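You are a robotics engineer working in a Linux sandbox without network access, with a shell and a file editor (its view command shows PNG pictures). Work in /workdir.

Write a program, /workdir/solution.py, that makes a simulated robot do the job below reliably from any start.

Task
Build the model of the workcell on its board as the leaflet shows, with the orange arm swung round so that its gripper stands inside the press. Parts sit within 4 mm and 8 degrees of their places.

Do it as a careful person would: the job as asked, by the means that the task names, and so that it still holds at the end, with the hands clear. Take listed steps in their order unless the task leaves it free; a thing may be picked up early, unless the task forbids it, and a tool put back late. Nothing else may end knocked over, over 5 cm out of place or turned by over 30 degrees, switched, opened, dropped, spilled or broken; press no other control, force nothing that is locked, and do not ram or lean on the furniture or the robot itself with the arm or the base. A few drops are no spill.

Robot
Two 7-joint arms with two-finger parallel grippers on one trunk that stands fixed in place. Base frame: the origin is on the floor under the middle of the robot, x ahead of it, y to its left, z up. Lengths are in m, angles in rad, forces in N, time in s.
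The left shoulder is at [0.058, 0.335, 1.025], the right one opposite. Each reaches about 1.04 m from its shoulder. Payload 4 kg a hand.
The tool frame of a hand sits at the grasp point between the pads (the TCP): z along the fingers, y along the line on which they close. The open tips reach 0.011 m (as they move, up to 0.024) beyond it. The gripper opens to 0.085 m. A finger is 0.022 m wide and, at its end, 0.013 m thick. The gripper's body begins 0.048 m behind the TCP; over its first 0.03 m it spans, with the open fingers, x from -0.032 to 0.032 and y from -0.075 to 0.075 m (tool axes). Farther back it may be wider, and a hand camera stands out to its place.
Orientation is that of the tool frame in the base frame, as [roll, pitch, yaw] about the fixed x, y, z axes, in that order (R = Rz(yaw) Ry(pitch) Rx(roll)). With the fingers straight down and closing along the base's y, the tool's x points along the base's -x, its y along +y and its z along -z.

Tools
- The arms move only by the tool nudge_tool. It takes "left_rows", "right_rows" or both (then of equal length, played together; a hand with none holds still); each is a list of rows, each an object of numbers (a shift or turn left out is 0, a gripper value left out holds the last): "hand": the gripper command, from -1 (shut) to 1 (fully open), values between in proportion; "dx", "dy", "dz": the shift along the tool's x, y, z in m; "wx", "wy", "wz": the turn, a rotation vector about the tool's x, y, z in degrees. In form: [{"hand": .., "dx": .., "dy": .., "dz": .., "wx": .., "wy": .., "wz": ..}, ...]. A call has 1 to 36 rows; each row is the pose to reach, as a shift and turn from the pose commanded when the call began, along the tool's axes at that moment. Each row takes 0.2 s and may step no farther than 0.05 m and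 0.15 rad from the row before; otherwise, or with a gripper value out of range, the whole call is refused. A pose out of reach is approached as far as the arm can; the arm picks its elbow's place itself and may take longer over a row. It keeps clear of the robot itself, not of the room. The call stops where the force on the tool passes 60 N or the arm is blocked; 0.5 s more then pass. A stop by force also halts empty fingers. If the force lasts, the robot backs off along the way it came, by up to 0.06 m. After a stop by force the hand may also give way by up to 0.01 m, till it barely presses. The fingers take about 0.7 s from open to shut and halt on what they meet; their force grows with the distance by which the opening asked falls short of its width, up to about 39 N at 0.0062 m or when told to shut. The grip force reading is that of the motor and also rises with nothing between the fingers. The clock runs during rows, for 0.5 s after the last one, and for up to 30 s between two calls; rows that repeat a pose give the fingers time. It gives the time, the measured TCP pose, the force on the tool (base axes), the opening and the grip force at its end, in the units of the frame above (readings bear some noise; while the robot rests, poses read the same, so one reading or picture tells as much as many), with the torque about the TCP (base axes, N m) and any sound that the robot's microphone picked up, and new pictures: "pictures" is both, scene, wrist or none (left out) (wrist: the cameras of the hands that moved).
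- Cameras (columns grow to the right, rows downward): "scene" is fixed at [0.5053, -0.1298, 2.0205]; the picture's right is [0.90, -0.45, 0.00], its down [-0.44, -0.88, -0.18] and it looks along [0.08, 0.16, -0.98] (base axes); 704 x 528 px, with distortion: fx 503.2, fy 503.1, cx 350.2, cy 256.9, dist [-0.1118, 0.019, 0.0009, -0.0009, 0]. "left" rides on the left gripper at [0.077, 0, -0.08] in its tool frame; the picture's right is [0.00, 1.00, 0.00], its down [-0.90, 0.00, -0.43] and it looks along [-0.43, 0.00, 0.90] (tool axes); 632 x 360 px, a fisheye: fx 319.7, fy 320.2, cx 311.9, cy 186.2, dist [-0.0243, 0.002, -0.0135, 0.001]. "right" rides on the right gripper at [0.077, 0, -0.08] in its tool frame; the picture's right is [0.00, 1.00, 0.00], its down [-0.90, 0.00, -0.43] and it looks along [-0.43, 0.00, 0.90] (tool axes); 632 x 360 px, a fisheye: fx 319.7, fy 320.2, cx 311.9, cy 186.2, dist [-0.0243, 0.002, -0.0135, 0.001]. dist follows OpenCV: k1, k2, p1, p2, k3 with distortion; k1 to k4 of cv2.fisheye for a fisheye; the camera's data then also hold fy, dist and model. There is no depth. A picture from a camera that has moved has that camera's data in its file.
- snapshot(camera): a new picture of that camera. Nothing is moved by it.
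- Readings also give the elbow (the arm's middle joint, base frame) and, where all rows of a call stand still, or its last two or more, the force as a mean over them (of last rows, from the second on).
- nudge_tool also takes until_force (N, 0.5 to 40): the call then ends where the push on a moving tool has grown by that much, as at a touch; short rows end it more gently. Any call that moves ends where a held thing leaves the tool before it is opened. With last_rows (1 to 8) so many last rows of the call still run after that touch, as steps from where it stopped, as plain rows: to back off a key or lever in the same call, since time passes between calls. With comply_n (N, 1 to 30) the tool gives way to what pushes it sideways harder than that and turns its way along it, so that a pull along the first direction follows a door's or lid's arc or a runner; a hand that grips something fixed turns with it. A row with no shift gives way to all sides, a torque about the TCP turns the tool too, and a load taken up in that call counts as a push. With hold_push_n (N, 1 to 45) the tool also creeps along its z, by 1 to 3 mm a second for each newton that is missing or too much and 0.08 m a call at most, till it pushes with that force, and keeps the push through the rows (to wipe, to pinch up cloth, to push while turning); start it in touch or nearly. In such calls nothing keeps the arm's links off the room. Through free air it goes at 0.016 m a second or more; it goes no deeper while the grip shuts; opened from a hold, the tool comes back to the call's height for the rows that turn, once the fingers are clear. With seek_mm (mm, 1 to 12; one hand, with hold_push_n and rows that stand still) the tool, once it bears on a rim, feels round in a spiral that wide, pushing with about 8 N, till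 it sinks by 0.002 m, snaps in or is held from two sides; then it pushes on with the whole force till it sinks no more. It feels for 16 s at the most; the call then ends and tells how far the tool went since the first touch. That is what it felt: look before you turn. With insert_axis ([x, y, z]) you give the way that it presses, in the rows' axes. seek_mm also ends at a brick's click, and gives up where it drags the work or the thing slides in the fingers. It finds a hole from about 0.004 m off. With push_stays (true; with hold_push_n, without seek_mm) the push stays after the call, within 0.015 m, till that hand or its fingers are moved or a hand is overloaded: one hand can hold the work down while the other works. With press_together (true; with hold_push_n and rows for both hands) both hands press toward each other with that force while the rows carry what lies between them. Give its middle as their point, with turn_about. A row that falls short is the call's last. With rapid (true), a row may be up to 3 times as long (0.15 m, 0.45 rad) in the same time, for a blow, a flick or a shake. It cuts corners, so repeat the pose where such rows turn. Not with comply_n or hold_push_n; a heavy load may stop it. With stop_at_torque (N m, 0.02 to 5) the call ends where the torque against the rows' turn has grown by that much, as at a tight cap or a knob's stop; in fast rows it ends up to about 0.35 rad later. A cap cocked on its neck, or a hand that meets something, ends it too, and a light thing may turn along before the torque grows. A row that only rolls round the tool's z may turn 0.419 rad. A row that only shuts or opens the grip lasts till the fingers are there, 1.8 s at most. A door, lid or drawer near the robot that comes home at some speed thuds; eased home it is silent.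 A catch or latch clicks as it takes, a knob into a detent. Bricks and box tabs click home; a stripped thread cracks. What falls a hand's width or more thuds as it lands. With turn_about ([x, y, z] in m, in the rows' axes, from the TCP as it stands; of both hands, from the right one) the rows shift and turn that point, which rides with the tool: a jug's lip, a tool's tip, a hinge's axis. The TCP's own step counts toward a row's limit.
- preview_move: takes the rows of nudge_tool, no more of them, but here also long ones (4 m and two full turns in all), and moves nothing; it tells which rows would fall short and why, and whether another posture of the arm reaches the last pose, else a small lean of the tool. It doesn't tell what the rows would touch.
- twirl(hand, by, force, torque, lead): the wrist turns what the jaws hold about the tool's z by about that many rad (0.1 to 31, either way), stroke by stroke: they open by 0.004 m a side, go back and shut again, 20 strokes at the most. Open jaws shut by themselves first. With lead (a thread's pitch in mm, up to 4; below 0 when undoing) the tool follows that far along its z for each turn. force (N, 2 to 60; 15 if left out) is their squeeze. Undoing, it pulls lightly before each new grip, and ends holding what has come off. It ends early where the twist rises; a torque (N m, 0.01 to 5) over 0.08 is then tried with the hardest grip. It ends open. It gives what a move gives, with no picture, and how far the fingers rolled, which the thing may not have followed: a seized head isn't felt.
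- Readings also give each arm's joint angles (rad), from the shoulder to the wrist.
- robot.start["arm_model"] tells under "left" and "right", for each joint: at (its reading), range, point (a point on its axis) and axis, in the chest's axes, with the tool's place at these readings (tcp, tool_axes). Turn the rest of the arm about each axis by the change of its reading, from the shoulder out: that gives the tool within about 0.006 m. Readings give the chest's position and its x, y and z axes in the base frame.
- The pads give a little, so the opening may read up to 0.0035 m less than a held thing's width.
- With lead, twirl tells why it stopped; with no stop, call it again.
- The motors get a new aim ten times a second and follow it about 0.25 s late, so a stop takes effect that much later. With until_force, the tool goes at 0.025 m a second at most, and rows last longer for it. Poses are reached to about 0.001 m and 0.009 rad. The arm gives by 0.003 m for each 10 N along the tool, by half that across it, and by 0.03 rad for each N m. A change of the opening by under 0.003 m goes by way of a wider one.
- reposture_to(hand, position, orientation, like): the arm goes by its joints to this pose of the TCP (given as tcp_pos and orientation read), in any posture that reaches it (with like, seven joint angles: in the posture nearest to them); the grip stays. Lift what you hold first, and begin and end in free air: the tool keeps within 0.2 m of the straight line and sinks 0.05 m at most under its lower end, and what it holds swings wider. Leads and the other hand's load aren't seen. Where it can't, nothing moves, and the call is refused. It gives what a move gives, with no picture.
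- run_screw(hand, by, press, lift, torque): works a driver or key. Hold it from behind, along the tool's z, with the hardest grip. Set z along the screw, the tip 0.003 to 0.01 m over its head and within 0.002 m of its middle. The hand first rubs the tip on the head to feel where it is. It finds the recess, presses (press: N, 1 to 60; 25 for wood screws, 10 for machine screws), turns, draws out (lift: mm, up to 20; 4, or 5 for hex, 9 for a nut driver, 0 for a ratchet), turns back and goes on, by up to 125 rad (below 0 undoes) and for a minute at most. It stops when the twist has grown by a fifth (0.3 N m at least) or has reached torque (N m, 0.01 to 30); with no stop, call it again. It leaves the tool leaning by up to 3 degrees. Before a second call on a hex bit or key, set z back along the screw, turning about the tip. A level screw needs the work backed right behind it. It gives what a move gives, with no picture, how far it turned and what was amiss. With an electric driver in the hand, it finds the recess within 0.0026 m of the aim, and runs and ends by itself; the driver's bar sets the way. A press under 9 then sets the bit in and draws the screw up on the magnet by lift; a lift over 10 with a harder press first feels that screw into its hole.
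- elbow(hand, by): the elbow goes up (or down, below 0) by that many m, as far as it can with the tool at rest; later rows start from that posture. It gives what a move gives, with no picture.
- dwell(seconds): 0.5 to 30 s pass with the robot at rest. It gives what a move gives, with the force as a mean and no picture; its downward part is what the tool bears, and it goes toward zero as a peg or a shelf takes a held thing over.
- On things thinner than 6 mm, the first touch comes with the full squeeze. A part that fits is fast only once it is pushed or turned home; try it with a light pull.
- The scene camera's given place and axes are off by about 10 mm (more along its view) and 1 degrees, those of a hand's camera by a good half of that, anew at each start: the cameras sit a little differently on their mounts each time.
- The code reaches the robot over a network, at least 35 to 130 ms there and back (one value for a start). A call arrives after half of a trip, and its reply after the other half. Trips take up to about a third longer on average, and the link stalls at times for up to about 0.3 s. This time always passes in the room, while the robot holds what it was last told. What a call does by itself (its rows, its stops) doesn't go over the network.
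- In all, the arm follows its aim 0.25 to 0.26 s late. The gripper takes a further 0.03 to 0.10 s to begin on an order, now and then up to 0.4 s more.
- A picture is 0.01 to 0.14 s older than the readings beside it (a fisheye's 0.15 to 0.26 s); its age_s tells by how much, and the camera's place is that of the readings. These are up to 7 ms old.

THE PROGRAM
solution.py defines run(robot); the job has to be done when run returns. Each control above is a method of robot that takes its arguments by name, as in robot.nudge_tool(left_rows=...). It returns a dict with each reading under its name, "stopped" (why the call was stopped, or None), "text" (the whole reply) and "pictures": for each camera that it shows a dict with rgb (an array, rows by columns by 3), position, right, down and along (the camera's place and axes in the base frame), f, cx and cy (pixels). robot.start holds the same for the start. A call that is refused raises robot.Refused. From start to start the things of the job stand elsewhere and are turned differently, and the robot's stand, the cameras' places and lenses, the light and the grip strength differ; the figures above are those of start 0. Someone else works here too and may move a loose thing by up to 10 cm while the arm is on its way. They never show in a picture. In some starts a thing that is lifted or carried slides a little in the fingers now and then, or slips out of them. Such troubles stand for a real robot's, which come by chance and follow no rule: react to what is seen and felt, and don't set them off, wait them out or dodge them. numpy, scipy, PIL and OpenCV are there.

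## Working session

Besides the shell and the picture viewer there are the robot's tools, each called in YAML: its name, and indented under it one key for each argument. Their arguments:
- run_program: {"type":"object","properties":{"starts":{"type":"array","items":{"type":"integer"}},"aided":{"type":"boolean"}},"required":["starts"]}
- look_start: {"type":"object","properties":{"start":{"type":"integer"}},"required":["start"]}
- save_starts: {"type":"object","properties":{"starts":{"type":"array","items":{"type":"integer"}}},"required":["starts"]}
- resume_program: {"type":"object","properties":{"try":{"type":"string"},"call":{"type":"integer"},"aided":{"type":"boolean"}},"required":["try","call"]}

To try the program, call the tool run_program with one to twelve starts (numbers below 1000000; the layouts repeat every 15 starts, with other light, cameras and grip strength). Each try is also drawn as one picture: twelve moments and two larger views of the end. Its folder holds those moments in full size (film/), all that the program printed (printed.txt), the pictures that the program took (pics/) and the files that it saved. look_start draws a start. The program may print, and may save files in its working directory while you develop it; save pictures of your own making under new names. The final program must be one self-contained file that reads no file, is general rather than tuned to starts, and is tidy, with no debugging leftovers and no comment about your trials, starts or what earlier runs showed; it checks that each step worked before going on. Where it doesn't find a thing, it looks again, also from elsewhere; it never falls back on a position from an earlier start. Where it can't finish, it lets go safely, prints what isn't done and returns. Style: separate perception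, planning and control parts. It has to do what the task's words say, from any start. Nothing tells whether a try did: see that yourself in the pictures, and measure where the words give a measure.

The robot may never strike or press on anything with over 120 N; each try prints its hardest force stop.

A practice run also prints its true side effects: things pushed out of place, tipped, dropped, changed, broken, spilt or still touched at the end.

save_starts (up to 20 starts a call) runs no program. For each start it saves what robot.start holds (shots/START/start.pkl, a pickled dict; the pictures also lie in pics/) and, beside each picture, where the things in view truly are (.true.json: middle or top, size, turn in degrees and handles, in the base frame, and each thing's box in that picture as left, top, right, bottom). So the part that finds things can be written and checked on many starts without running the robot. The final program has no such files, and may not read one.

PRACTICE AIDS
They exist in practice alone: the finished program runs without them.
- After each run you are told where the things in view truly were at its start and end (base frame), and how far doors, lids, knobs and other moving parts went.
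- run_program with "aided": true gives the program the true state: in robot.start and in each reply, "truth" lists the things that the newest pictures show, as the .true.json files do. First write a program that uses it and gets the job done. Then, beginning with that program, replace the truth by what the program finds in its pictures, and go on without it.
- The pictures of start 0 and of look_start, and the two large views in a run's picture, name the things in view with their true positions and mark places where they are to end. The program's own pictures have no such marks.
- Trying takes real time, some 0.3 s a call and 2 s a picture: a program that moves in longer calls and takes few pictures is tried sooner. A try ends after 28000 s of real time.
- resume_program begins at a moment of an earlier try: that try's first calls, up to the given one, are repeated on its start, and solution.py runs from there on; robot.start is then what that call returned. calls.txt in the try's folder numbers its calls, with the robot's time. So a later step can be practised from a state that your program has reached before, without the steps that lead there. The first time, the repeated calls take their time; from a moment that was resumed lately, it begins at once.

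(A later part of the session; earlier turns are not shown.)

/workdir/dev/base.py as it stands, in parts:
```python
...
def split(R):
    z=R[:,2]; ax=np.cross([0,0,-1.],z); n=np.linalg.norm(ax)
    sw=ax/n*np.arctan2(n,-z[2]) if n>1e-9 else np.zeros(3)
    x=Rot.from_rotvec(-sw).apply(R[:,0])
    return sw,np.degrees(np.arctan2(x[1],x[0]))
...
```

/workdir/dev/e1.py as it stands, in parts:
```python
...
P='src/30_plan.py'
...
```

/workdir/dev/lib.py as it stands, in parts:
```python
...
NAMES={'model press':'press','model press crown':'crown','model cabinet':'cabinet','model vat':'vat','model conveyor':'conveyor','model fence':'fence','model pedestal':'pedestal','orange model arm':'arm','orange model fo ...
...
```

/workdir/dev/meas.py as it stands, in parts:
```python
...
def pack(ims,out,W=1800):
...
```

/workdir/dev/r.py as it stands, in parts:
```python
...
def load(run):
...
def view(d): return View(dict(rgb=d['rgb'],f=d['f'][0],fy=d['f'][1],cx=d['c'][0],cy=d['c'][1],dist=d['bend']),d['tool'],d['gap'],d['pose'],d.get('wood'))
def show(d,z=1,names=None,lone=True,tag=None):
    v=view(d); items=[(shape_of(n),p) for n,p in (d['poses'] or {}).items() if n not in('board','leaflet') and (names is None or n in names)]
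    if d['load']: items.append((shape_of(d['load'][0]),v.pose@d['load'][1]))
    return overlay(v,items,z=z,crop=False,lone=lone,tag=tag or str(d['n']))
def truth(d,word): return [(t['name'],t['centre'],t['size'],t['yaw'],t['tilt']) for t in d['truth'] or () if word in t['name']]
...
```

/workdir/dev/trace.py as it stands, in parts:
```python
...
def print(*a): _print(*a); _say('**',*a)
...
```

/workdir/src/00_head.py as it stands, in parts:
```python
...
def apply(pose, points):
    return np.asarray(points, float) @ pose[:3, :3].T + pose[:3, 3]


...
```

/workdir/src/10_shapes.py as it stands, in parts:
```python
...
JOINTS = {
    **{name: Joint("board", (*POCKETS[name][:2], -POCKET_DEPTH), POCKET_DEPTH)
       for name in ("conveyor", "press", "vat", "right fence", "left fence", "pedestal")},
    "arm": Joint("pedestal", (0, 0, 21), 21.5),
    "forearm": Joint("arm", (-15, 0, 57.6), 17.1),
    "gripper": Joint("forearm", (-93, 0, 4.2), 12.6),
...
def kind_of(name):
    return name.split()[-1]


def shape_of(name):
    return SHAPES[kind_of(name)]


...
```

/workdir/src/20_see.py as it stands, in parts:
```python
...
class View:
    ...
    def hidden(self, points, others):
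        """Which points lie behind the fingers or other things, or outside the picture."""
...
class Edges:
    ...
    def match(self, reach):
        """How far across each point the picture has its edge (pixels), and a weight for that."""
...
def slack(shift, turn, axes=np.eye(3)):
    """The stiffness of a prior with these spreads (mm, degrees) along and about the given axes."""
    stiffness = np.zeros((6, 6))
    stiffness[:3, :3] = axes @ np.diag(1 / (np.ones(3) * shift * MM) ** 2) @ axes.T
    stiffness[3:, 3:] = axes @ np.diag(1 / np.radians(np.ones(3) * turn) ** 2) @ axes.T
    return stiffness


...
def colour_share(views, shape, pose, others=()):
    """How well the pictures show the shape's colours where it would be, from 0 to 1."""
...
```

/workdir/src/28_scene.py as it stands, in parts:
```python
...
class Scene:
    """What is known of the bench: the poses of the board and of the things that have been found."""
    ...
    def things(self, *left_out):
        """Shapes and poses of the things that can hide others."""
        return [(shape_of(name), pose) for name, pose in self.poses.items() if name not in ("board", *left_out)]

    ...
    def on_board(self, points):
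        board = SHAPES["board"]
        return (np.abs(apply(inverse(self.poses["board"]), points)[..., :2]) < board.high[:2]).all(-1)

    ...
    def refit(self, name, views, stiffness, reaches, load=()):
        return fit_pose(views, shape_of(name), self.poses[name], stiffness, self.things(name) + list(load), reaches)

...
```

run_program:
  starts: [78,79,80,81,82,83,84]
  aided: true

```text
start 78: the program ran to its end; ended at 682 s after 359 calls; force stops 0; side effects: none; picture: runs/030_start78/film.png
truly, at the start (base frame, m): model press middle [0.727, 0.389, 0.8], turned -117.0 degrees; model press crown middle [0.624, 0.531, 0.75], turned -120.0 degrees; model cabinet middle [0.637, 0.391, 0.76], turned -88.0 degrees; model vat middle [0.764, 0.493, 0.789], turned -128.0 degrees; model conveyor middle [0.65, -0.347, 0.767], turned -73.0 degrees; model fence middle [0.836, 0.434, 0.79], turned -77.0 degrees; model fence middle [0.853, -0.117, 0.79], turned -97.0 degrees; model pedestal middle [0.612, -0.158, 0.761], turned -100.0 degrees; orange model arm middle [0.624, -0.224, 0.777], turned -80.0 degrees; orange model forearm middle [0.702, -0.191, 0.748], turned -98.0 degrees; model gripper middle [0.766, -0.224, 0.746], turned -82.0 degrees; layout board middle [0.685, 0.11, 0.747], turned -90.0 degrees
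truly, at the end (base frame, m): model press middle [0.641, 0.238, 0.806], turned -90.0 degrees; model press crown middle [0.641, 0.239, 0.868], turned -90.0 degrees; model cabinet middle [0.642, 0.239, 0.891], turned -90.0 degrees; model vat middle [0.748, 0.238, 0.795], turned -90.0 degrees; model conveyor middle [0.686, -0.048, 0.773], turned -90.0 degrees; model fence middle [0.78, 0.145, 0.796], turned -90.0 degrees; model fence middle [0.78, 0.04, 0.796], turned -90.0 degrees; model pedestal middle [0.64, 0.075, 0.767], turned -90.0 degrees; orange model arm middle [0.64, 0.078, 0.806], turned -90.0 degrees; orange model forearm middle [0.64, 0.131, 0.832], turned -90.0 degrees; model gripper middle [0.641, 0.219, 0.828], turned -90.0 degrees
The model is built.
cpu 280 MB 463

start 79: the program ran to its end; ended at 762 s after 383 calls; force stops 0; side effects: none; picture: runs/030_start79/film.png
truly, at the start (base frame, m): model press middle [0.695, 0.365, 0.8], turned -102.0 degrees; model press crown middle [0.704, 0.452, 0.75], turned -100.0 degrees; model cabinet middle [0.609, 0.404, 0.76], turned -87.0 degrees; model vat middle [0.705, 0.54, 0.789], turned -100.0 degrees; model conveyor middle [0.776, -0.33, 0.767], turned -70.0 degrees; model fence middle [0.844, 0.449, 0.79], turned -120.0 degrees; model fence middle [0.837, -0.171, 0.79], turned -88.0 degrees; model pedestal middle [0.558, -0.146, 0.761], turned -97.0 degrees; orange model arm middle [0.583, -0.223, 0.777], turned -76.0 degrees; orange model forearm middle [0.687, -0.171, 0.748], turned -82.0 degrees; model gripper middle [0.751, -0.207, 0.746], turned -93.0 degrees; layout board middle [0.685, 0.11, 0.747], turned -90.0 degrees
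truly, at the end (base frame, m): model press middle [0.64, 0.238, 0.806], turned -90.0 degrees; model press crown middle [0.641, 0.238, 0.868], turned -91.0 degrees; model cabinet middle [0.641, 0.239, 0.891], turned -91.0 degrees; model vat middle [0.747, 0.238, 0.795], turned -90.0 degrees; model conveyor middle [0.686, -0.048, 0.773], turned -90.0 degrees; model fence middle [0.78, 0.145, 0.796], turned -90.0 degrees; model fence middle [0.78, 0.04, 0.796], turned -90.0 degrees; model pedestal middle [0.64, 0.074, 0.767], turned -90.0 degrees; orange model arm middle [0.64, 0.078, 0.806], turned -90.0 degrees; orange model forearm middle [0.64, 0.13, 0.832], turned -90.0 degrees; model gripper middle [0.64, 0.218, 0.828], turned -90.0 degrees
conveyor: not where it was: conveyor
The model is built.
cpu 433 MB 462

start 80: the program ran to its end; ended at 818 s after 428 calls; force stops 0; side effects: none; picture: runs/030_start80/film.png
truly, at the start (base frame, m): model press middle [0.736, 0.357, 0.8], turned -97.0 degrees; model press crown middle [0.618, 0.523, 0.75], turned -72.0 degrees; model cabinet middle [0.609, 0.382, 0.76], turned -97.0 degrees; model vat middle [0.751, 0.459, 0.789], turned -86.0 degrees; model conveyor middle [0.654, -0.339, 0.767], turned -64.0 degrees; model fence middle [0.844, 0.285, 0.79], turned -117.0 degrees; model fence middle [0.835, -0.152, 0.79], turned -115.0 degrees; model pedestal middle [0.573, -0.146, 0.761], turned -82.0 degrees; orange model arm middle [0.603, -0.221, 0.777], turned -114.0 degrees; orange model forearm middle [0.678, -0.188, 0.748], turned -114.0 degrees; model gripper middle [0.754, -0.202, 0.746], turned -82.0 degrees; layout board middle [0.685, 0.11, 0.747], turned -90.0 degrees
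truly, at the end (base frame, m): model press middle [0.641, 0.237, 0.806], turned -90.0 degrees; model press crown middle [0.641, 0.237, 0.868], turned -90.0 degrees; model cabinet middle [0.64, 0.237, 0.891], turned -90.0 degrees; model vat middle [0.747, 0.238, 0.795], turned -90.0 degrees; model conveyor middle [0.685, -0.048, 0.773], turned -90.0 degrees; model fence middle [0.78, 0.144, 0.796], turned -90.0 degrees; model fence middle [0.78, 0.039, 0.796], turned -90.0 degrees; model pedestal middle [0.64, 0.074, 0.767], turned -90.0 degrees; orange model arm middle [0.64, 0.078, 0.806], turned -90.0 degrees; orange model forearm middle [0.64, 0.13, 0.832], turned -90.0 degrees; model gripper middle [0.64, 0.218, 0.828], turned -90.0 degrees
press: not where it was: press
The model is built.
cpu 445 MB 447

start 81: the program ran to its end; ended at 730 s after 389 calls; force stops 0; side effects: none; picture: runs/030_start81/film.png
truly, at the start (base frame, m): model press middle [0.743, 0.404, 0.8], turned -59.0 degrees; model press crown middle [0.608, 0.524, 0.75], turned -56.0 degrees; model cabinet middle [0.594, 0.363, 0.76], turned -89.0 degrees; model vat middle [0.725, 0.508, 0.789], turned -67.0 degrees; model conveyor middle [0.73, -0.337, 0.767], turned -69.0 degrees; model fence middle [0.859, 0.396, 0.79], turned -59.0 degrees; model fence middle [0.913, -0.094, 0.79], turned -105.0 degrees; model pedestal middle [0.597, -0.158, 0.761], turned -54.0 degrees; orange model arm middle [0.577, -0.256, 0.777], turned -108.0 degrees; orange model forearm middle [0.682, -0.208, 0.748], turned -64.0 degrees; model gripper middle [0.767, -0.179, 0.746], turned -70.0 degrees; layout board middle [0.685, 0.11, 0.747], turned -90.0 degrees
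truly, at the end (base frame, m): model press middle [0.641, 0.237, 0.806], turned -90.0 degrees; model press crown middle [0.641, 0.238, 0.868], turned -90.0 degrees; model cabinet middle [0.642, 0.238, 0.891], turned -90.0 degrees; model vat middle [0.747, 0.238, 0.795], turned -90.0 degrees; model conveyor middle [0.685, -0.048, 0.773], turned -90.0 degrees; model fence middle [0.78, 0.145, 0.796], turned -90.0 degrees; model fence middle [0.78, 0.04, 0.796], turned -90.0 degrees; model pedestal middle [0.64, 0.074, 0.767], turned -90.0 degrees; orange model arm middle [0.64, 0.077, 0.806], turned -90.0 degrees; orange model forearm middle [0.64, 0.13, 0.832], turned -90.0 degrees; model gripper middle [0.64, 0.218, 0.828], turned -90.0 degrees
The model is built.
cpu 307 MB 452

start 82: the program ran to its end; ended at 3034 s after 984 calls; force stops 0; side effects: none; picture: runs/030_start82/film.png
truly, at the start (base frame, m): model press middle [0.745, 0.378, 0.8], turned -121.0 degrees; model press crown middle [0.587, 0.517, 0.75], turned -82.0 degrees; model cabinet middle [0.6, 0.349, 0.76], turned -63.0 degrees; model vat middle [0.732, 0.477, 0.789], turned -103.0 degrees; model conveyor middle [0.659, -0.307, 0.767], turned -86.0 degrees; model fence middle [0.835, 0.415, 0.79], turned -61.0 degrees; model fence middle [0.849, -0.126, 0.79], turned -113.0 degrees; model pedestal middle [0.583, -0.165, 0.761], turned -101.0 degrees; orange model arm middle [0.609, -0.24, 0.777], turned -85.0 degrees; orange model forearm middle [0.673, -0.184, 0.748], turned -92.0 degrees; model gripper middle [0.738, -0.177, 0.746], turned -102.0 degrees; layout board middle [0.685, 0.11, 0.747], turned -90.0 degrees
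truly, at the end (base frame, m): model press middle [0.64, 0.237, 0.806], turned -90.0 degrees; model press crown middle [0.587, 0.517, 0.75], turned -82.0 degrees; model cabinet middle [0.6, 0.349, 0.76], turned -63.0 degrees; model vat middle [0.748, 0.238, 0.795], turned -90.0 degrees; model conveyor middle [0.684, -0.048, 0.773], turned -90.0 degrees; model fence middle [0.835, 0.415, 0.79], turned -61.0 degrees; model fence middle [0.758, -0.165, 0.745], turned -103.0 degrees; model pedestal middle [0.583, -0.165, 0.761], turned -101.0 degrees; orange model arm middle [0.609, -0.24, 0.777], turned -85.0 degrees; orange model forearm middle [0.673, -0.184, 0.748], turned -92.0 degrees; model gripper middle [0.725, -0.286, 0.746], turned -101.0 degrees
right fence: stopped in row 8 (right hand): the held thing left the tool; the commanded pose is now the measured one
right fence: the grip missed
right fence: it does not show where it was
right fence: the grip missed
right fence: it does not show where it was
right fence: the grip missed
right fence: the grip missed
right fence: the grip missed
right fence: it does not show where it was
Stopped: the right fence could not be fitted
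Not fitted: right fence, left fence, pedestal, arm, forearm, gripper, crown, cabinet
cpu 5451 MB 498

start 83: the program ran to its end; ended at 1003 s after 508 calls; force stops 0; side effects: none; picture: runs/030_start83/film.png
truly, at the start (base frame, m): model press middle [0.748, 0.385, 0.8], turned -57.0 degrees; model press crown middle [0.587, 0.465, 0.75], turned -92.0 degrees; model cabinet middle [0.576, 0.377, 0.76], turned -81.0 degrees; model vat middle [0.738, 0.532, 0.789], turned -98.0 degrees; model conveyor middle [0.644, -0.343, 0.767], turned -107.0 degrees; model fence middle [0.834, 0.269, 0.79], turned -101.0 degrees; model fence middle [0.83, -0.199, 0.79], turned -66.0 degrees; model pedestal middle [0.603, -0.157, 0.761], turned -99.0 degrees; orange model arm middle [0.619, -0.25, 0.777], turned -96.0 degrees; orange model forearm middle [0.695, -0.174, 0.748], turned -84.0 degrees; model gripper middle [0.749, -0.17, 0.746], turned -88.0 degrees; layout board middle [0.685, 0.11, 0.747], turned -90.0 degrees
truly, at the end (base frame, m): model press middle [0.641, 0.238, 0.806], turned -90.0 degrees; model press crown middle [0.641, 0.237, 0.868], turned -90.0 degrees; model cabinet middle [0.641, 0.237, 0.891], turned -90.0 degrees; model vat middle [0.747, 0.238, 0.795], turned -90.0 degrees; model conveyor middle [0.686, -0.048, 0.773], turned -90.0 degrees; model fence middle [0.78, 0.145, 0.796], turned -90.0 degrees; model fence middle [0.78, 0.04, 0.796], turned -90.0 degrees; model pedestal middle [0.64, 0.075, 0.767], turned -90.0 degrees; orange model arm middle [0.64, 0.079, 0.806], turned -90.0 degrees; orange model forearm middle [0.641, 0.131, 0.832], turned -90.0 degrees; model gripper middle [0.641, 0.219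, 0.828], turned -90.0 degrees
conveyor SLID [ 0.05 -0.14 -5.57 -0.15  0.06 -0.19]
vat SLID [-14.39   0.04 -10.02  -0.31   9.79   0.99]
vat SLID [-17.88   0.65  -1.46   0.05  12.95   0.34]
vat SLID [ 24.72   0.73  -4.94   1.48 -15.8   -0.27]
right fence: not where it was: arm
The model is built.
cpu 465 MB 455

start 84: the program ran to its end; ended at 790 s after 415 calls; force stops 0; side effects: none; picture: runs/030_start84/film.png
truly, at the start (base frame, m): model press middle [0.769, 0.399, 0.8], turned -75.0 degrees; model press crown middle [0.623, 0.487, 0.75], turned -86.0 degrees; model cabinet middle [0.624, 0.416, 0.76], turned -80.0 degrees; model vat middle [0.715, 0.528, 0.789], turned -93.0 degrees; model conveyor middle [0.644, -0.332, 0.767], turned -116.0 degrees; model fence middle [0.883, 0.276, 0.79], turned -93.0 degrees; model fence middle [0.969, -0.145, 0.79], turned -117.0 degrees; model pedestal middle [0.602, -0.154, 0.761], turned -85.0 degrees; orange model arm middle [0.565, -0.233, 0.777], turned -75.0 degrees; orange model forearm middle [0.677, -0.175, 0.748], turned -88.0 degrees; model gripper middle [0.754, -0.208, 0.746], turned -91.0 degrees; layout board middle [0.685, 0.11, 0.747], turned -90.0 degrees
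truly, at the end (base frame, m): model press middle [0.64, 0.238, 0.806], turned -90.0 degrees; model press crown middle [0.64, 0.238, 0.868], turned -90.0 degrees; model cabinet middle [0.64, 0.237, 0.891], turned -90.0 degrees; model vat middle [0.747, 0.238, 0.795], turned -90.0 degrees; model conveyor middle [0.684, -0.048, 0.773], turned -90.0 degrees; model fence middle [0.779, 0.145, 0.796], turned -90.0 degrees; model fence middle [0.78, 0.039, 0.796], turned -91.0 degrees; model pedestal middle [0.64, 0.075, 0.767], turned -90.0 degrees; orange model arm middle [0.64, 0.078, 0.806], turned -91.0 degrees; orange model forearm middle [0.64, 0.13, 0.832], turned -91.0 degrees; model gripper middle [0.641, 0.218, 0.828], turned -90.0 degrees
The model is built.
cpu 324 MB 451
```

```bash
cd /workdir; sed -n '/held thing left/,$p' runs/030_start82/trace.txt | grep -v "not steadied\|unsettled" | sed 's/  */ /g; s/\(\.[0-9]\)[0-9]\{5,\}/\1/; s/right fence/RF/; s/ ERR / E/; s/ M \[[^]]*\]//; s/array//g' | cut -c1-170 | head -110
```

```text
[123 273.5] call {} [755.1 12.3 915.4] F [0.1, -0.3, 0.6] gap 0.0001 stopped in row 8 (right hand): the held thing left the tool
[124 274.8] ** RF: stopped in row 8 (right hand): the held thing left the tool; the commanded pose is now the measured one
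[140 299.2] fit check _check fence 0.41/781 [ 0.73 -1.52 0.17 0.03 0.11 -0.62]
[140 299.2] check RF False 4
[146 321.4] find RF False 2 m0.00 cpu 193
[152 336.8] find RF True 4 m0.82 cpu 342 [833.35 -33.13 744.33] [-0.72 -0.02 0.69] -88.8 E[-0.69 -0.99 0.69] tilt 46.4/47
[162 384.6] find RF True 7 m0.74 cpu 416 [833.57 -32.92 743.92] [-0.72 -0.02 0.69] -88.5 E[-0.47 -0.8 0.28] tilt 46.4/47
[175 436.6] plan none
[175 436.6] plan none
[175 436.6] PLAN drag RF ('right', ([783.96, -33.97, 822.3 ]), 15, ([ -60., -270., 0.]), 28)
[179 477.9] call {'until_force': 3} [786.3 -34.5 823. ] F [1.9, 0.1, 1.0] gap 0.0206 stopped in row 8 (right hand): touch
[180 479.9] call {'hold_push_n': 5} [804.6 -95.3 806.5] F [-0.3, 0.0, 3.7] gap 0.0206 
[181 482.4] call {'hold_push_n': 5} [ 754.9 -155.4 789.5] F [-0.6, -0.3, -0.3] gap 0.0206 
[182 484.6] call {'hold_push_n': 5} [ 723.8 -214.9 777.7] F [1.3, 0.9, 4.3] gap 0.0201 
[183 486.6] call {'hold_push_n': 5} [ 724.7 -274.8 777.7] F [-0.7, 0.1, 4.5] gap 0.0201 
[184 488.1] call {'hold_push_n': 5} [ 725. -303.5 778.4] F [-0.3, 0.8, 4.4] gap 0.0201 
[192 497.5] find RF True 2 m0.62 cpu 632 [ 804.93 -183.39 761.24] [-0.97 0.22 -0.05] -102.8 E[-1.55 -7.29 13.56] tilt 93.1/93
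[201 518.7] find RF False 5 m0.00 cpu 689
[208 556.7] find RF True 4 m0.61 cpu 844 [ 693.03 -157.5 750.11] [ 0.98 -0.21 0.01] -108.2 E[-16.31 -3.08 5.38] tilt 89.7/93
[219 600.3] find RF True 7 m0.52 cpu 917 [ 806.16 -176.25 753.11] [-0.97 0.22 -0.09] -92.8 E[-0.22 -0.28 3.7 ] tilt 95.1/93
[252 678.8] find RF True 14 m0.65 cpu 1243 [ 529.65 -523.06 844.57] [-0.2 0.2 -0.96] -175.0 E[-238.11 -347.85 51.82] tilt 163.5/93
[261 724.0] find RF False 7 m0.00 cpu 1294
[278 782.1] fit check _check fence 0.51/779 [ 0.27 -1.44 0.24 0.01 0.27 -0.09]
[278 782.1] check RF False 4
[278 782.1] PLAN RF right w16 s[20. 7. 8.] tw0 lean7>36 h77>48 r713>643 final False => left w4 s[-15. 0. 88.] tw0.0 lean65>40 h-168>-90 r556>727 final True
[282 809.8] fit refit _take fence 0.45/468 [ 0.54 -0.09 0.05 0.02 0.01 -0.25]
[283 814.2] call {'until_force': 7} [ 791.4 -191.7 788.5] F [0.3, -0.2, -0.2] gap 0.0385 
[284 816.0] call {'until_force': 2} [ 790.1 -196.1 783.1] F [0.6, 0.7, -0.3] gap 0.0385 
[287 819.7] ** RF: the grip missed
[294 828.8] find RF True 2 m0.63 cpu 1323 [ 694.58 -151.1 758.32] [ 0.96 -0.22 -0.15] -103.8 E[-15.46 2.8 5.79] tilt 98.7/93
[304 850.3] find RF True 5 m0.53 cpu 1383 [ 803.6 -177.02 751.77] [-0.97 0.24 -0.08] -99.7 E[-2.6 -0.23 2.57] tilt 94.8/93
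[311 889.4] find RF True 4 m0.59 cpu 1503 [ 694.78 -150.61 759.56] [ 0.97 -0.23 -0.11] -103.0 E[-15.05 3.1 8.87] tilt 96.6/93
[320 932.7] find RF False 7 m0.00 cpu 1564
[353 1007.9] find RF True 14 m0.54 cpu 1820 [ 524.48 -539.6 836.77] [ 0.48 0.12 -0.87] -47.1 E[-209.85 -368.38 48.39] tilt 150.6/93
[362 1052.4] find RF False 7 m0.00 cpu 1866
[379 1109.5] fit check _check fence 0.31/803 [ 0.97 -0.04 0.22 -0. 0.35 -0.09]
[379 1109.5] check RF False 4
[379 1109.5] PLAN RF right w16 s[20. 7. 8.] tw0 lean21>-30 h77>-35 r680>601 final False => left w4 s[ 0. 0. 88.] tw0.0 lean-43>45 h22>-90 r677>726 final True
[383 1138.6] fit refit _take fence 0.45/411 [ 3.08 0.2 -0.75 -0.04 -0.12 0.39]
[383 1138.6] ** RF: it does not show where it was
[390 1147.8] find RF True 2 m0.61 cpu 1897 [ 694.2 -151.22 758.61] [ 0.96 -0.22 -0.14] -103.4 E[-15.78 2.65 6.53] tilt 98.2/93
[399 1166.7] find RF True 5 m0.54 cpu 1961 [ 806.21 -176.08 753.71] [-0.97 0.23 -0.06] -91.2 E[-0.19 0.27 5.66] tilt 93.5/93
[406 1205.1] find RF True 4 m0.59 cpu 2084 [ 694.47 -150.17 746.07] [ 0.97 -0.23 0.03] -100.2 E[-15.08 3.4 2.49] tilt 88.4/93
[417 1248.7] find RF True 7 m0.55 cpu 2152 [ 806.2 -176.33 751.85] [-0.97 0.23 -0.08] -94.4 E[-0.11 0.15 3.05] tilt 94.4/93
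[450 1325.9] find RF True 14 m0.59 cpu 2434 [834.21 405.55 753.39] [-0. -0. 1.] -62.6 E[-0.79 -9.45 13.19] tilt 0.0/0
[460 1372.7] find RF False 7 m0.00 cpu 2491
[478 1431.8] fit check _check fence 0.31/819 [ 0.75 -1.52 0.12 0. 0.18 -0.08]
[478 1431.8] check RF False 4
[478 1431.8] PLAN RF right w16 s[20. 7. 8.] tw0 lean-13>23 h-103>125 r705>581 final False => left w4 s[ 0. 0. 88.] tw0.0 lean-52>45 h-1>-90 r704>726 final True
[482 1456.7] fit refit _take fence 0.50/511 [-1.01 -0.12 0.37 0.18 -0.05 -0. ]
[483 1460.0] call {'until_force': 7} [ 789.6 -198. 787.9] F [0.5, -0.2, -0.1] gap 0.0383 
[484 1461.4] call {'until_force': 2} [ 790.2 -197.5 789.6] F [0.1, -0.1, 0.1] gap 0.0383 
[487 1465.1] ** RF: the grip missed
[494 1474.8] find RF False 2 m0.00 cpu 2518
[500 1488.1] find RF True 4 m0.56 cpu 2650 [ 694.22 -151.51 746.17] [ 0.98 -0.22 0. ] -105.2 E[-15.19 2.57 1.39] tilt 89.8/93
[511 1531.6] find RF True 7 m0.52 cpu 2717 [ 803.13 -176.82 752.79] [-0.97 0.23 -0.09] -98.7 E[-3.08 -0.14 3.36] tilt 95.1/93
[544 1609.1] find RF True 14 m0.53 cpu 2962 [ 694.6 -150.4 744.12] [ 0.97 -0.22 0.04] -102.5 E[-14.9 3.44 1.08] tilt 87.7/93
[555 1652.8] find RF False 7 m0.00 cpu 3033
[572 1708.5] fit check _check fence 0.32/826 [ 0.93 -1.35 0.11 0. 0.19 0.13]
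[572 1708.5] check RF False 4
[572 1708.5] PLAN RF right w16 s[20. 7. 8.] tw0 lean5>28 h76>50 r721>691 final False => left w4 s[-15. 0. 88.] tw0.0 lean65>40 h-168>-90 r556>727 final True
[577 1739.0] fit refit _take fence 0.40/472 [ 4.52 0.18 0.11 -0.07 -0.03 0.63]
[577 1739.0] ** RF: it does not show where it was
[584 1748.7] find RF True 2 m0.60 cpu 3061 [ 694.88 -150.67 758.19] [ 0.96 -0.23 -0.15] -104.1 E[-15.2 3.09 5.59] tilt 98.8/93
[593 1765.7] find RF True 5 m0.57 cpu 3126 [ 806.38 -176.54 752.04] [-0.97 0.23 -0.05] -94.9 E[-0.05 -0.2 4.76] tilt 92.6/93
[600 1803.8] find RF True 4 m0.59 cpu 3246 [ 695.07 -150.99 757.88] [ 0.97 -0.22 -0.09] -102.6 E[-14.59 2.94 8.25] tilt 95.3/93
[609 1846.7] find RF True 7 m0.51 cpu 3312 [ 694.74 -149.85 745.76] [ 0.97 -0.23 0.05] -111.2 E[-14.85 3.74 3.29] tilt 87.1/93
[642 1923.5] find RF True 14 m0.65 cpu 3594 [ 531.78 -511.96 837.26] [ 0.42 -0.29 -0.86] -151.8 E[-205.18 -361.38 49.49] tilt 149.2/93
[653 1970.2] find RF False 7 m0.00 cpu 3645
[670 2027.0] fit check _check fence 0.31/742 [ 0.9 -1.3 0.19 0.01 0.29 0.17]
[670 2027.0] check RF False 4
[670 2027.0] PLAN RF right w16 s[20. 7. 8.] tw0 lean-7>-34 h-103>-117 r722>667 final False => left w4 s[ 0. 0. 88.] tw0.0 lean-69>45 h-163>-90 r492>726 final True
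[674 2056.3] fit refit _take fence 0.50/506 [-1.02 -1.59 -0.32 -0.21 -0.17 -0.09]
[675 2060.4] call {'until_force': 7} [ 790. -198.4 787.3] F [-0.7, -0.5, -0.6] gap 0.0386 
[676 2062.2] call {'until_force': 2} [ 792.4 -197.9 781. ] F [0.6, 0.7, -0.4] gap 0.0386 
[679 2066.7] ** RF: the grip missed
[686 2076.8] find RF True 2 m0.61 cpu 3675 [ 694.26 -150.86 760.02] [ 0.96 -0.23 -0.14] -103.7 E[-15.77 2.83 7.89] tilt 98.2/93
[695 2097.8] find RF True 5 m0.58 cpu 3740 [ 806.32 -176.02 751.05] [-0.97 0.23 -0.05] -95.0 E[-0.08 0.39 3.32] tilt 93.1/93
[702 2136.6] find RF True 4 m0.57 cpu 3869 [ 694.34 -151.17 745.26] [ 0.97 -0.23 0.03] -105.2 E[-15.18 2.53 1.73] tilt 88.3/93
[713 2180.8] find RF True 7 m0.58 cpu 3927 [ 806.34 -176.28 751.21] [-0.97 0.23 -0.05] -95.0 E[-0.07 0.15 3.78] tilt 92.8/93
[746 2255.7] find RF True 14 m0.59 cpu 4189 [ 694.5 -150.64 744.85] [ 0.97 -0.23 0.04] -100.3 E[-15.04 3.07 1.9 ] tilt 87.6/93
[757 2300.2] find RF True 7 m0.50 cpu 4257 [ 806.2 -176.08 753.63] [-0.97 0.23 -0.06] -91.6 E[-0.19 0.3 5.75] tilt 93.3/93
[774 2354.8] fit check _check fence 0.37/829 [-0.18 -1.46 0.12 0. -0.02 -0.18]
[774 2354.8] check RF False 4
[774 2354.8] PLAN RF right w16 s[20. 7. 8.] tw0 lean27>53 h77>44 r685>554 final False => left w4 s[-15. 0. 88.] tw0.0 lean65>40 h-168>-90 r556>727 final True
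[778 2384.1] fit refit _take fence 0.49/449 [ 1.64 -2.34 1.32 0.22 0.13 -0.1 ]
[779 2388.3] call {'until_force': 7} [ 791.9 -203.9 784.4] F [-0.3, 0.0, 0.0] gap 0.0382 
[780 2389.8] call {'until_force': 2} [ 792.1 -206. 783. ] F [0.3, -0.2, 0.7] gap 0.0382 
[783 2393.4] ** RF: the grip missed
[790 2402.5] find RF True 2 m0.58 cpu 4288 [ 694.43 -150.75 758.99] [ 0.96 -0.23 -0.15] -104.0 E[-15.66 3.01 6.38] tilt 98.8/93
[799 2422.0] find RF True 5 m0.58 cpu 4358 [ 806.27 -176.29 751.36] [-0.97 0.23 -0.05] -95.1 E[-0.14 0.14 3.89] tilt 92.8/93
[806 2460.2] find RF True 4 m0.59 cpu 4501 [ 694.32 -150.88 746.73] [ 0.97 -0.23 0.01] -106.0 E[-15.19 2.79 2.19] tilt 89.5/93
[817 2504.4] find RF False 7 m0.00 cpu 4571
[850 2578.0] find RF True 14 m0.61 cpu 4825 [ 535.02 -501.5 836.63] [ 0.45 -0.36 -0.82] -162.0 E[-200.55 -354.49 50.98] tilt 144.7/93
[861 2624.8] find RF False 7 m0.00 cpu 4868
[878 2680.6] fit check _check fence 0.31/820 [ 0.88 -1.1 0.2 0. 0.23 0.29]
[878 2680.6] check RF False 4
[878 2680.6] PLAN RF right w16 s[20. 7. 8.] tw0 lean-27>-71 h-103>-150 r686>628 final False => left w4 s[ 0. 0. 88.] tw0.0 lean-41>-40 h18>90 r690>729 final True
[882 2707.2] fit refit _take fence 0.52/503 [ 0.27 -0.37 -0.23 -0.12 -0.19 -0.18]
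[883 2710.4] call {'until_force': 7} [ 789.5 -207.2 785.9] F [0.6, -1.1, -0.1] gap 0.0376 
[884 2711.9] call {'until_force': 2} [ 787.9 -203.5 783.1] F [0.6, 0.6, 0.2] gap 0.0376 
[887 2715.6] ** RF: the grip missed
[894 2724.6] find RF True 2 m0.63 cpu 4895 [ 694.38 -150.81 760.38] [ 0.96 -0.23 -0.16] -104.2 E[-15.74 2.87 7.65] tilt 98.9/93
[903 2743.6] find RF True 5 m0.51 cpu 4945 [ 806.35 -176.2 752.09] [-0.97 0.23 -0.07] -94.2 E[-0.01 0.15 3.64] tilt 94.0/93
[910 2783.2] find RF True 4 m0.59 cpu 5067 [ 694.83 -150.54 760.35] [ 0.96 -0.23 -0.17] -104.1 E[-15.4 3.05 7.11] tilt 99.5/93
[919 2825.2] find RF True 7 m0.53 cpu 5131 [ 806.23 -176.06 753.45] [-0.97 0.23 -0.05] -91.9 E[-0.17 0.39 5.98] tilt 92.8/93
[952 2897.4] find RF True 14 m0.56 cpu 5377 [ 527.74 -534.12 837.17] [ 0.48 0.13 -0.87] -47.3 E[-206.17 -362.84 49.04] tilt 150.0/93
[961 2941.6] find RF False 7 m0.00 cpu 5428
[978 2999.8] fit check _check fence 0.32/815 [ 0.45 -1.35 0.17 0.01 0.22 0.09]
[978 2999.8] check RF False 4
```

```bash
cd /workdir/dev && cat > g2.py <<'EOF'
from r import *
D=load('030_start82')
print([d['n'] for d in D['views'] if 184<d['n']<300])
d=D['by'][201]
print(truth(d,'fence'),truth(d,'gripper'),truth(d,'forearm'))
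print({n:(apply(p,shape_of(n).middle)*1e3).round() for n,p in d['poses'].items()})
pack([show(D['by'][n],z=1.0) for n in [d['n'] for d in D['views'] if 184<d['n']<220][:9]],W=1910)
EOF
python g2.py
```

```text
[189, 192, 195, 198, 201, 205, 208, 212, 216, 219, 224, 227, 230, 233, 236, 240, 243, 246, 249, 252, 255, 258, 261, 265, 269, 274, 278, 282, 291, 294, 297]
[('model fence', [0.835, 0.415, 0.79], [0.09, 0.014, 0.1], -61.0, 0), ('model fence', [0.758, -0.165, 0.745], [0.09, 0.014, 0.1], -103.0, 93)] [('model gripper', [0.725, -0.286, 0.746], [0.086, 0.036, 0.013], -101.0, 0)] [('orange model forearm', [0.673, -0.184, 0.748], [0.126, 0.02, 0.017], -92.0, 0)]
{'board': array([685., 109., 746.]), 'leaflet': array([1009.,   -3.,  872.]), 'left fence': array([836., 414., 789.]), 'pedestal': array([ 582., -165.,  761.]), 'arm': array([ 609., -240.,  777.]), 'forearm': array([ 673., -184.,  748.]), 'gripper': array([ 738., -177.,  746.]), 'crown': array([589., 516., 749.]), 'cabinet': array([600., 349., 759.]), 'conveyor': array([684., -49., 772.]), 'press': array([640., 237., 806.]), 'vat': array([748., 237., 795.]), 'right fence': array([ 756., -172.,  759.])}
```

View /workdir/v/a.png

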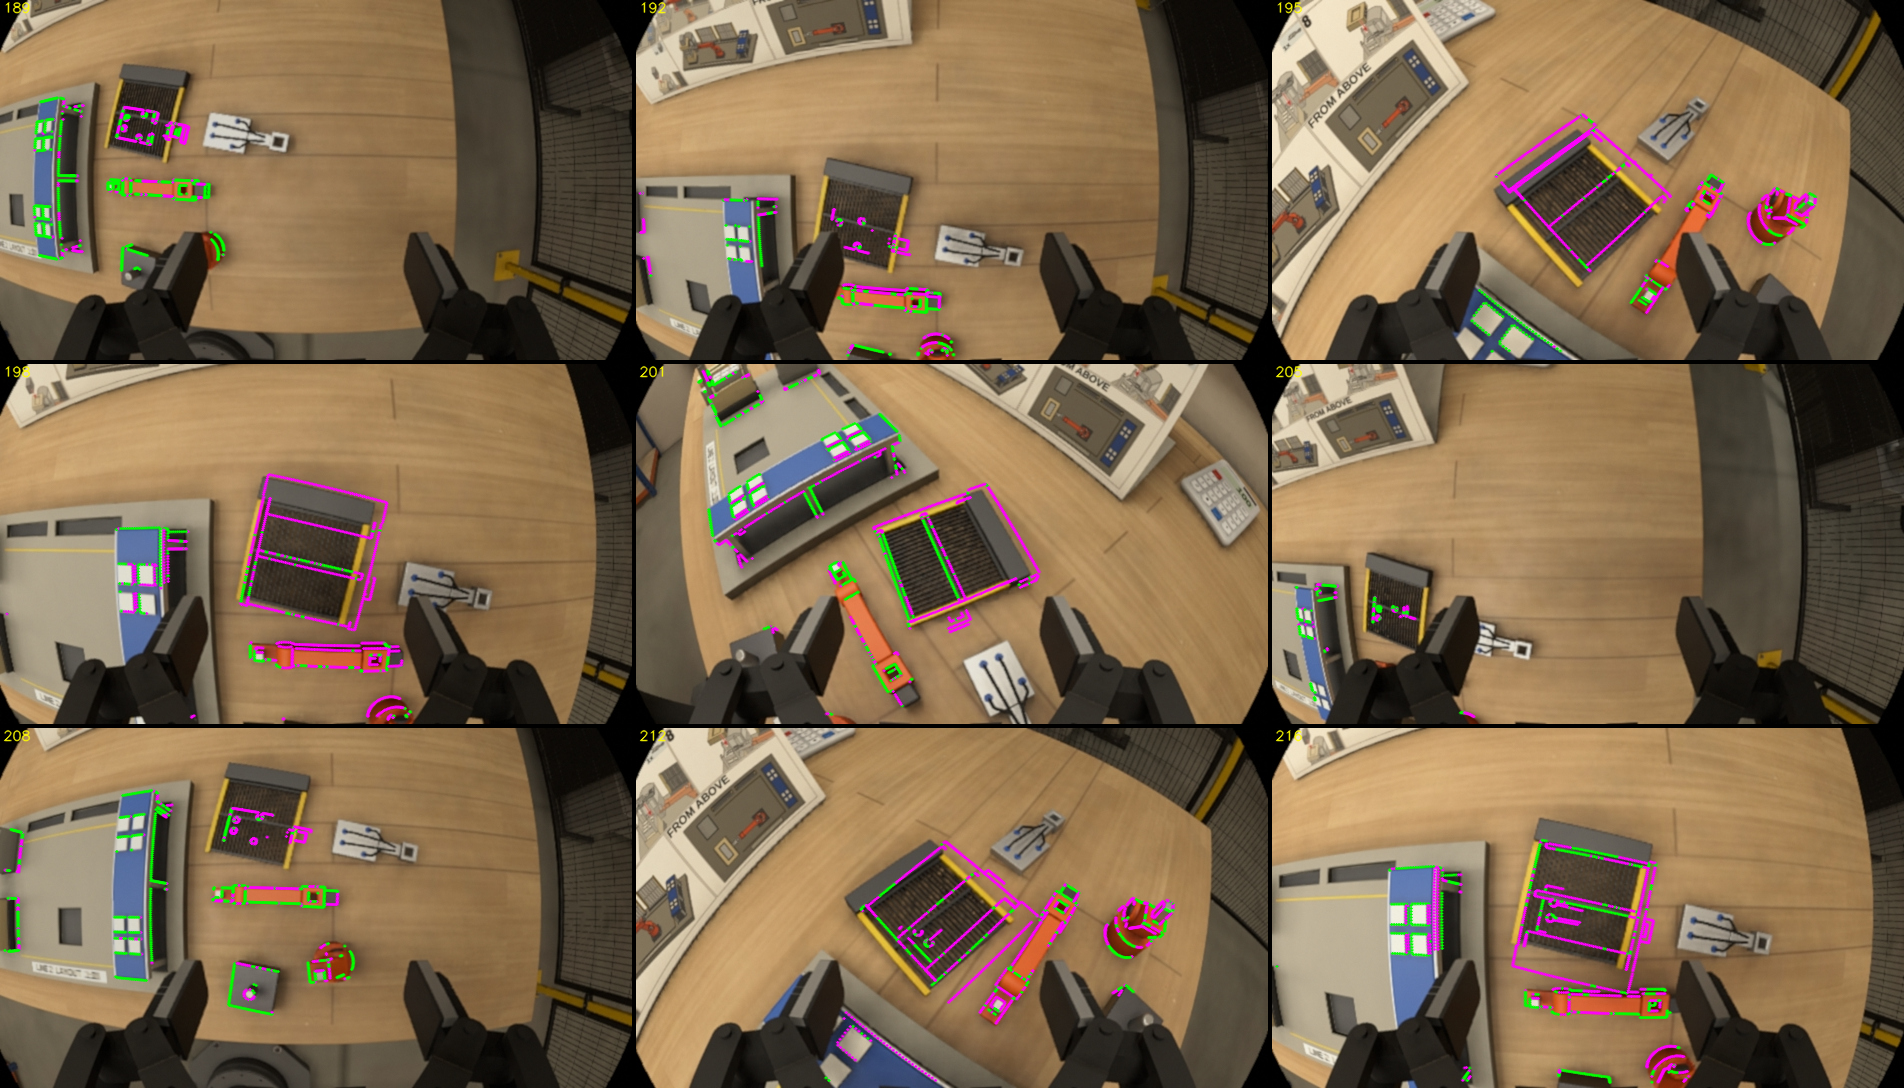

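```bash
cd /workdir/dev && cat > g4.py <<'EOF'
from r import *
import glob,re
ok=[]
for f in sorted(glob.glob('/workdir/runs/02[6-9]*/log.pkl')+glob.glob('/workdir/runs/030*/log.pkl')):
    run=f.split('/')[-2]
    if run=='029_start75': continue
    L=open(f.replace('log.pkl','trace.txt')).read().split('\n')
    finds=[(int(m[1]),m[2]) for l in L if (m:=re.match(r'\[ *(\d+) .*?\] find (.*?) (True|False) 2 ',l)) and int(m[1])>45][:4]
    if not finds: continue
    D=load(run)
    for n,name in finds:
        ds=[x for x in D['views'] if x['n']<=n][-2:]; d=ds[-1]; vs=[view(x) for x in ds]
        s=Scene(d['poses']['board']); s.poses=dict(d['poses'])
        for o in set(s.poses)&set(JOINTS):
            sh=shape_of(o); P=s.poses[o]
            if s.on_board(P[:3,3]): continue
            pts=apply(P,sh.face_points[::20]); others=s.things(o)
            good=[v for v in vs if np.linalg.norm(pts.mean(0)-v.pose[:3,3])<0.42 and v.hidden(pts,others).mean()<0.4]
            if not good: continue
            fit=s.refit(o,good,slack([2,2,.5],[.1,.1,2]),(5,3,2)); c=colour_share(good,sh,fit.pose,others)
            tr=[np.linalg.norm(apply(P,sh.middle)-t['centre'])*1e3 for x in ds for t in x['truth'] or () if NAMES.get(t['name'])==kind_of(o)]
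            err=min(tr) if tr else -1
            if err>4 or fit.support<0.5 or c<0.5: print(run,n,name,'|',o,len(good),'err %.0f support %.2f count %d colour %.2f'%(err,fit.support,fit.count,c),flush=True)
            else: ok.append((fit.support,c))
print(len(ok),np.percentile(ok,[0,5,50],axis=0))
EOF
time python g4.py
```

```text
030_start82 192 right fence | gripper 2 err 109 support 0.38 count 527 colour 0.10
030_start82 294 right fence | gripper 2 err 109 support 0.29 count 420 colour 0.16
030_start82 390 right fence | gripper 2 err 109 support 0.35 count 374 colour 0.24
75 [[0.74 0.61]
 [0.79 0.71]
 [0.93 0.88]]
real	0m45.635s
user	0m40.671s
sys	0m1.814s
```

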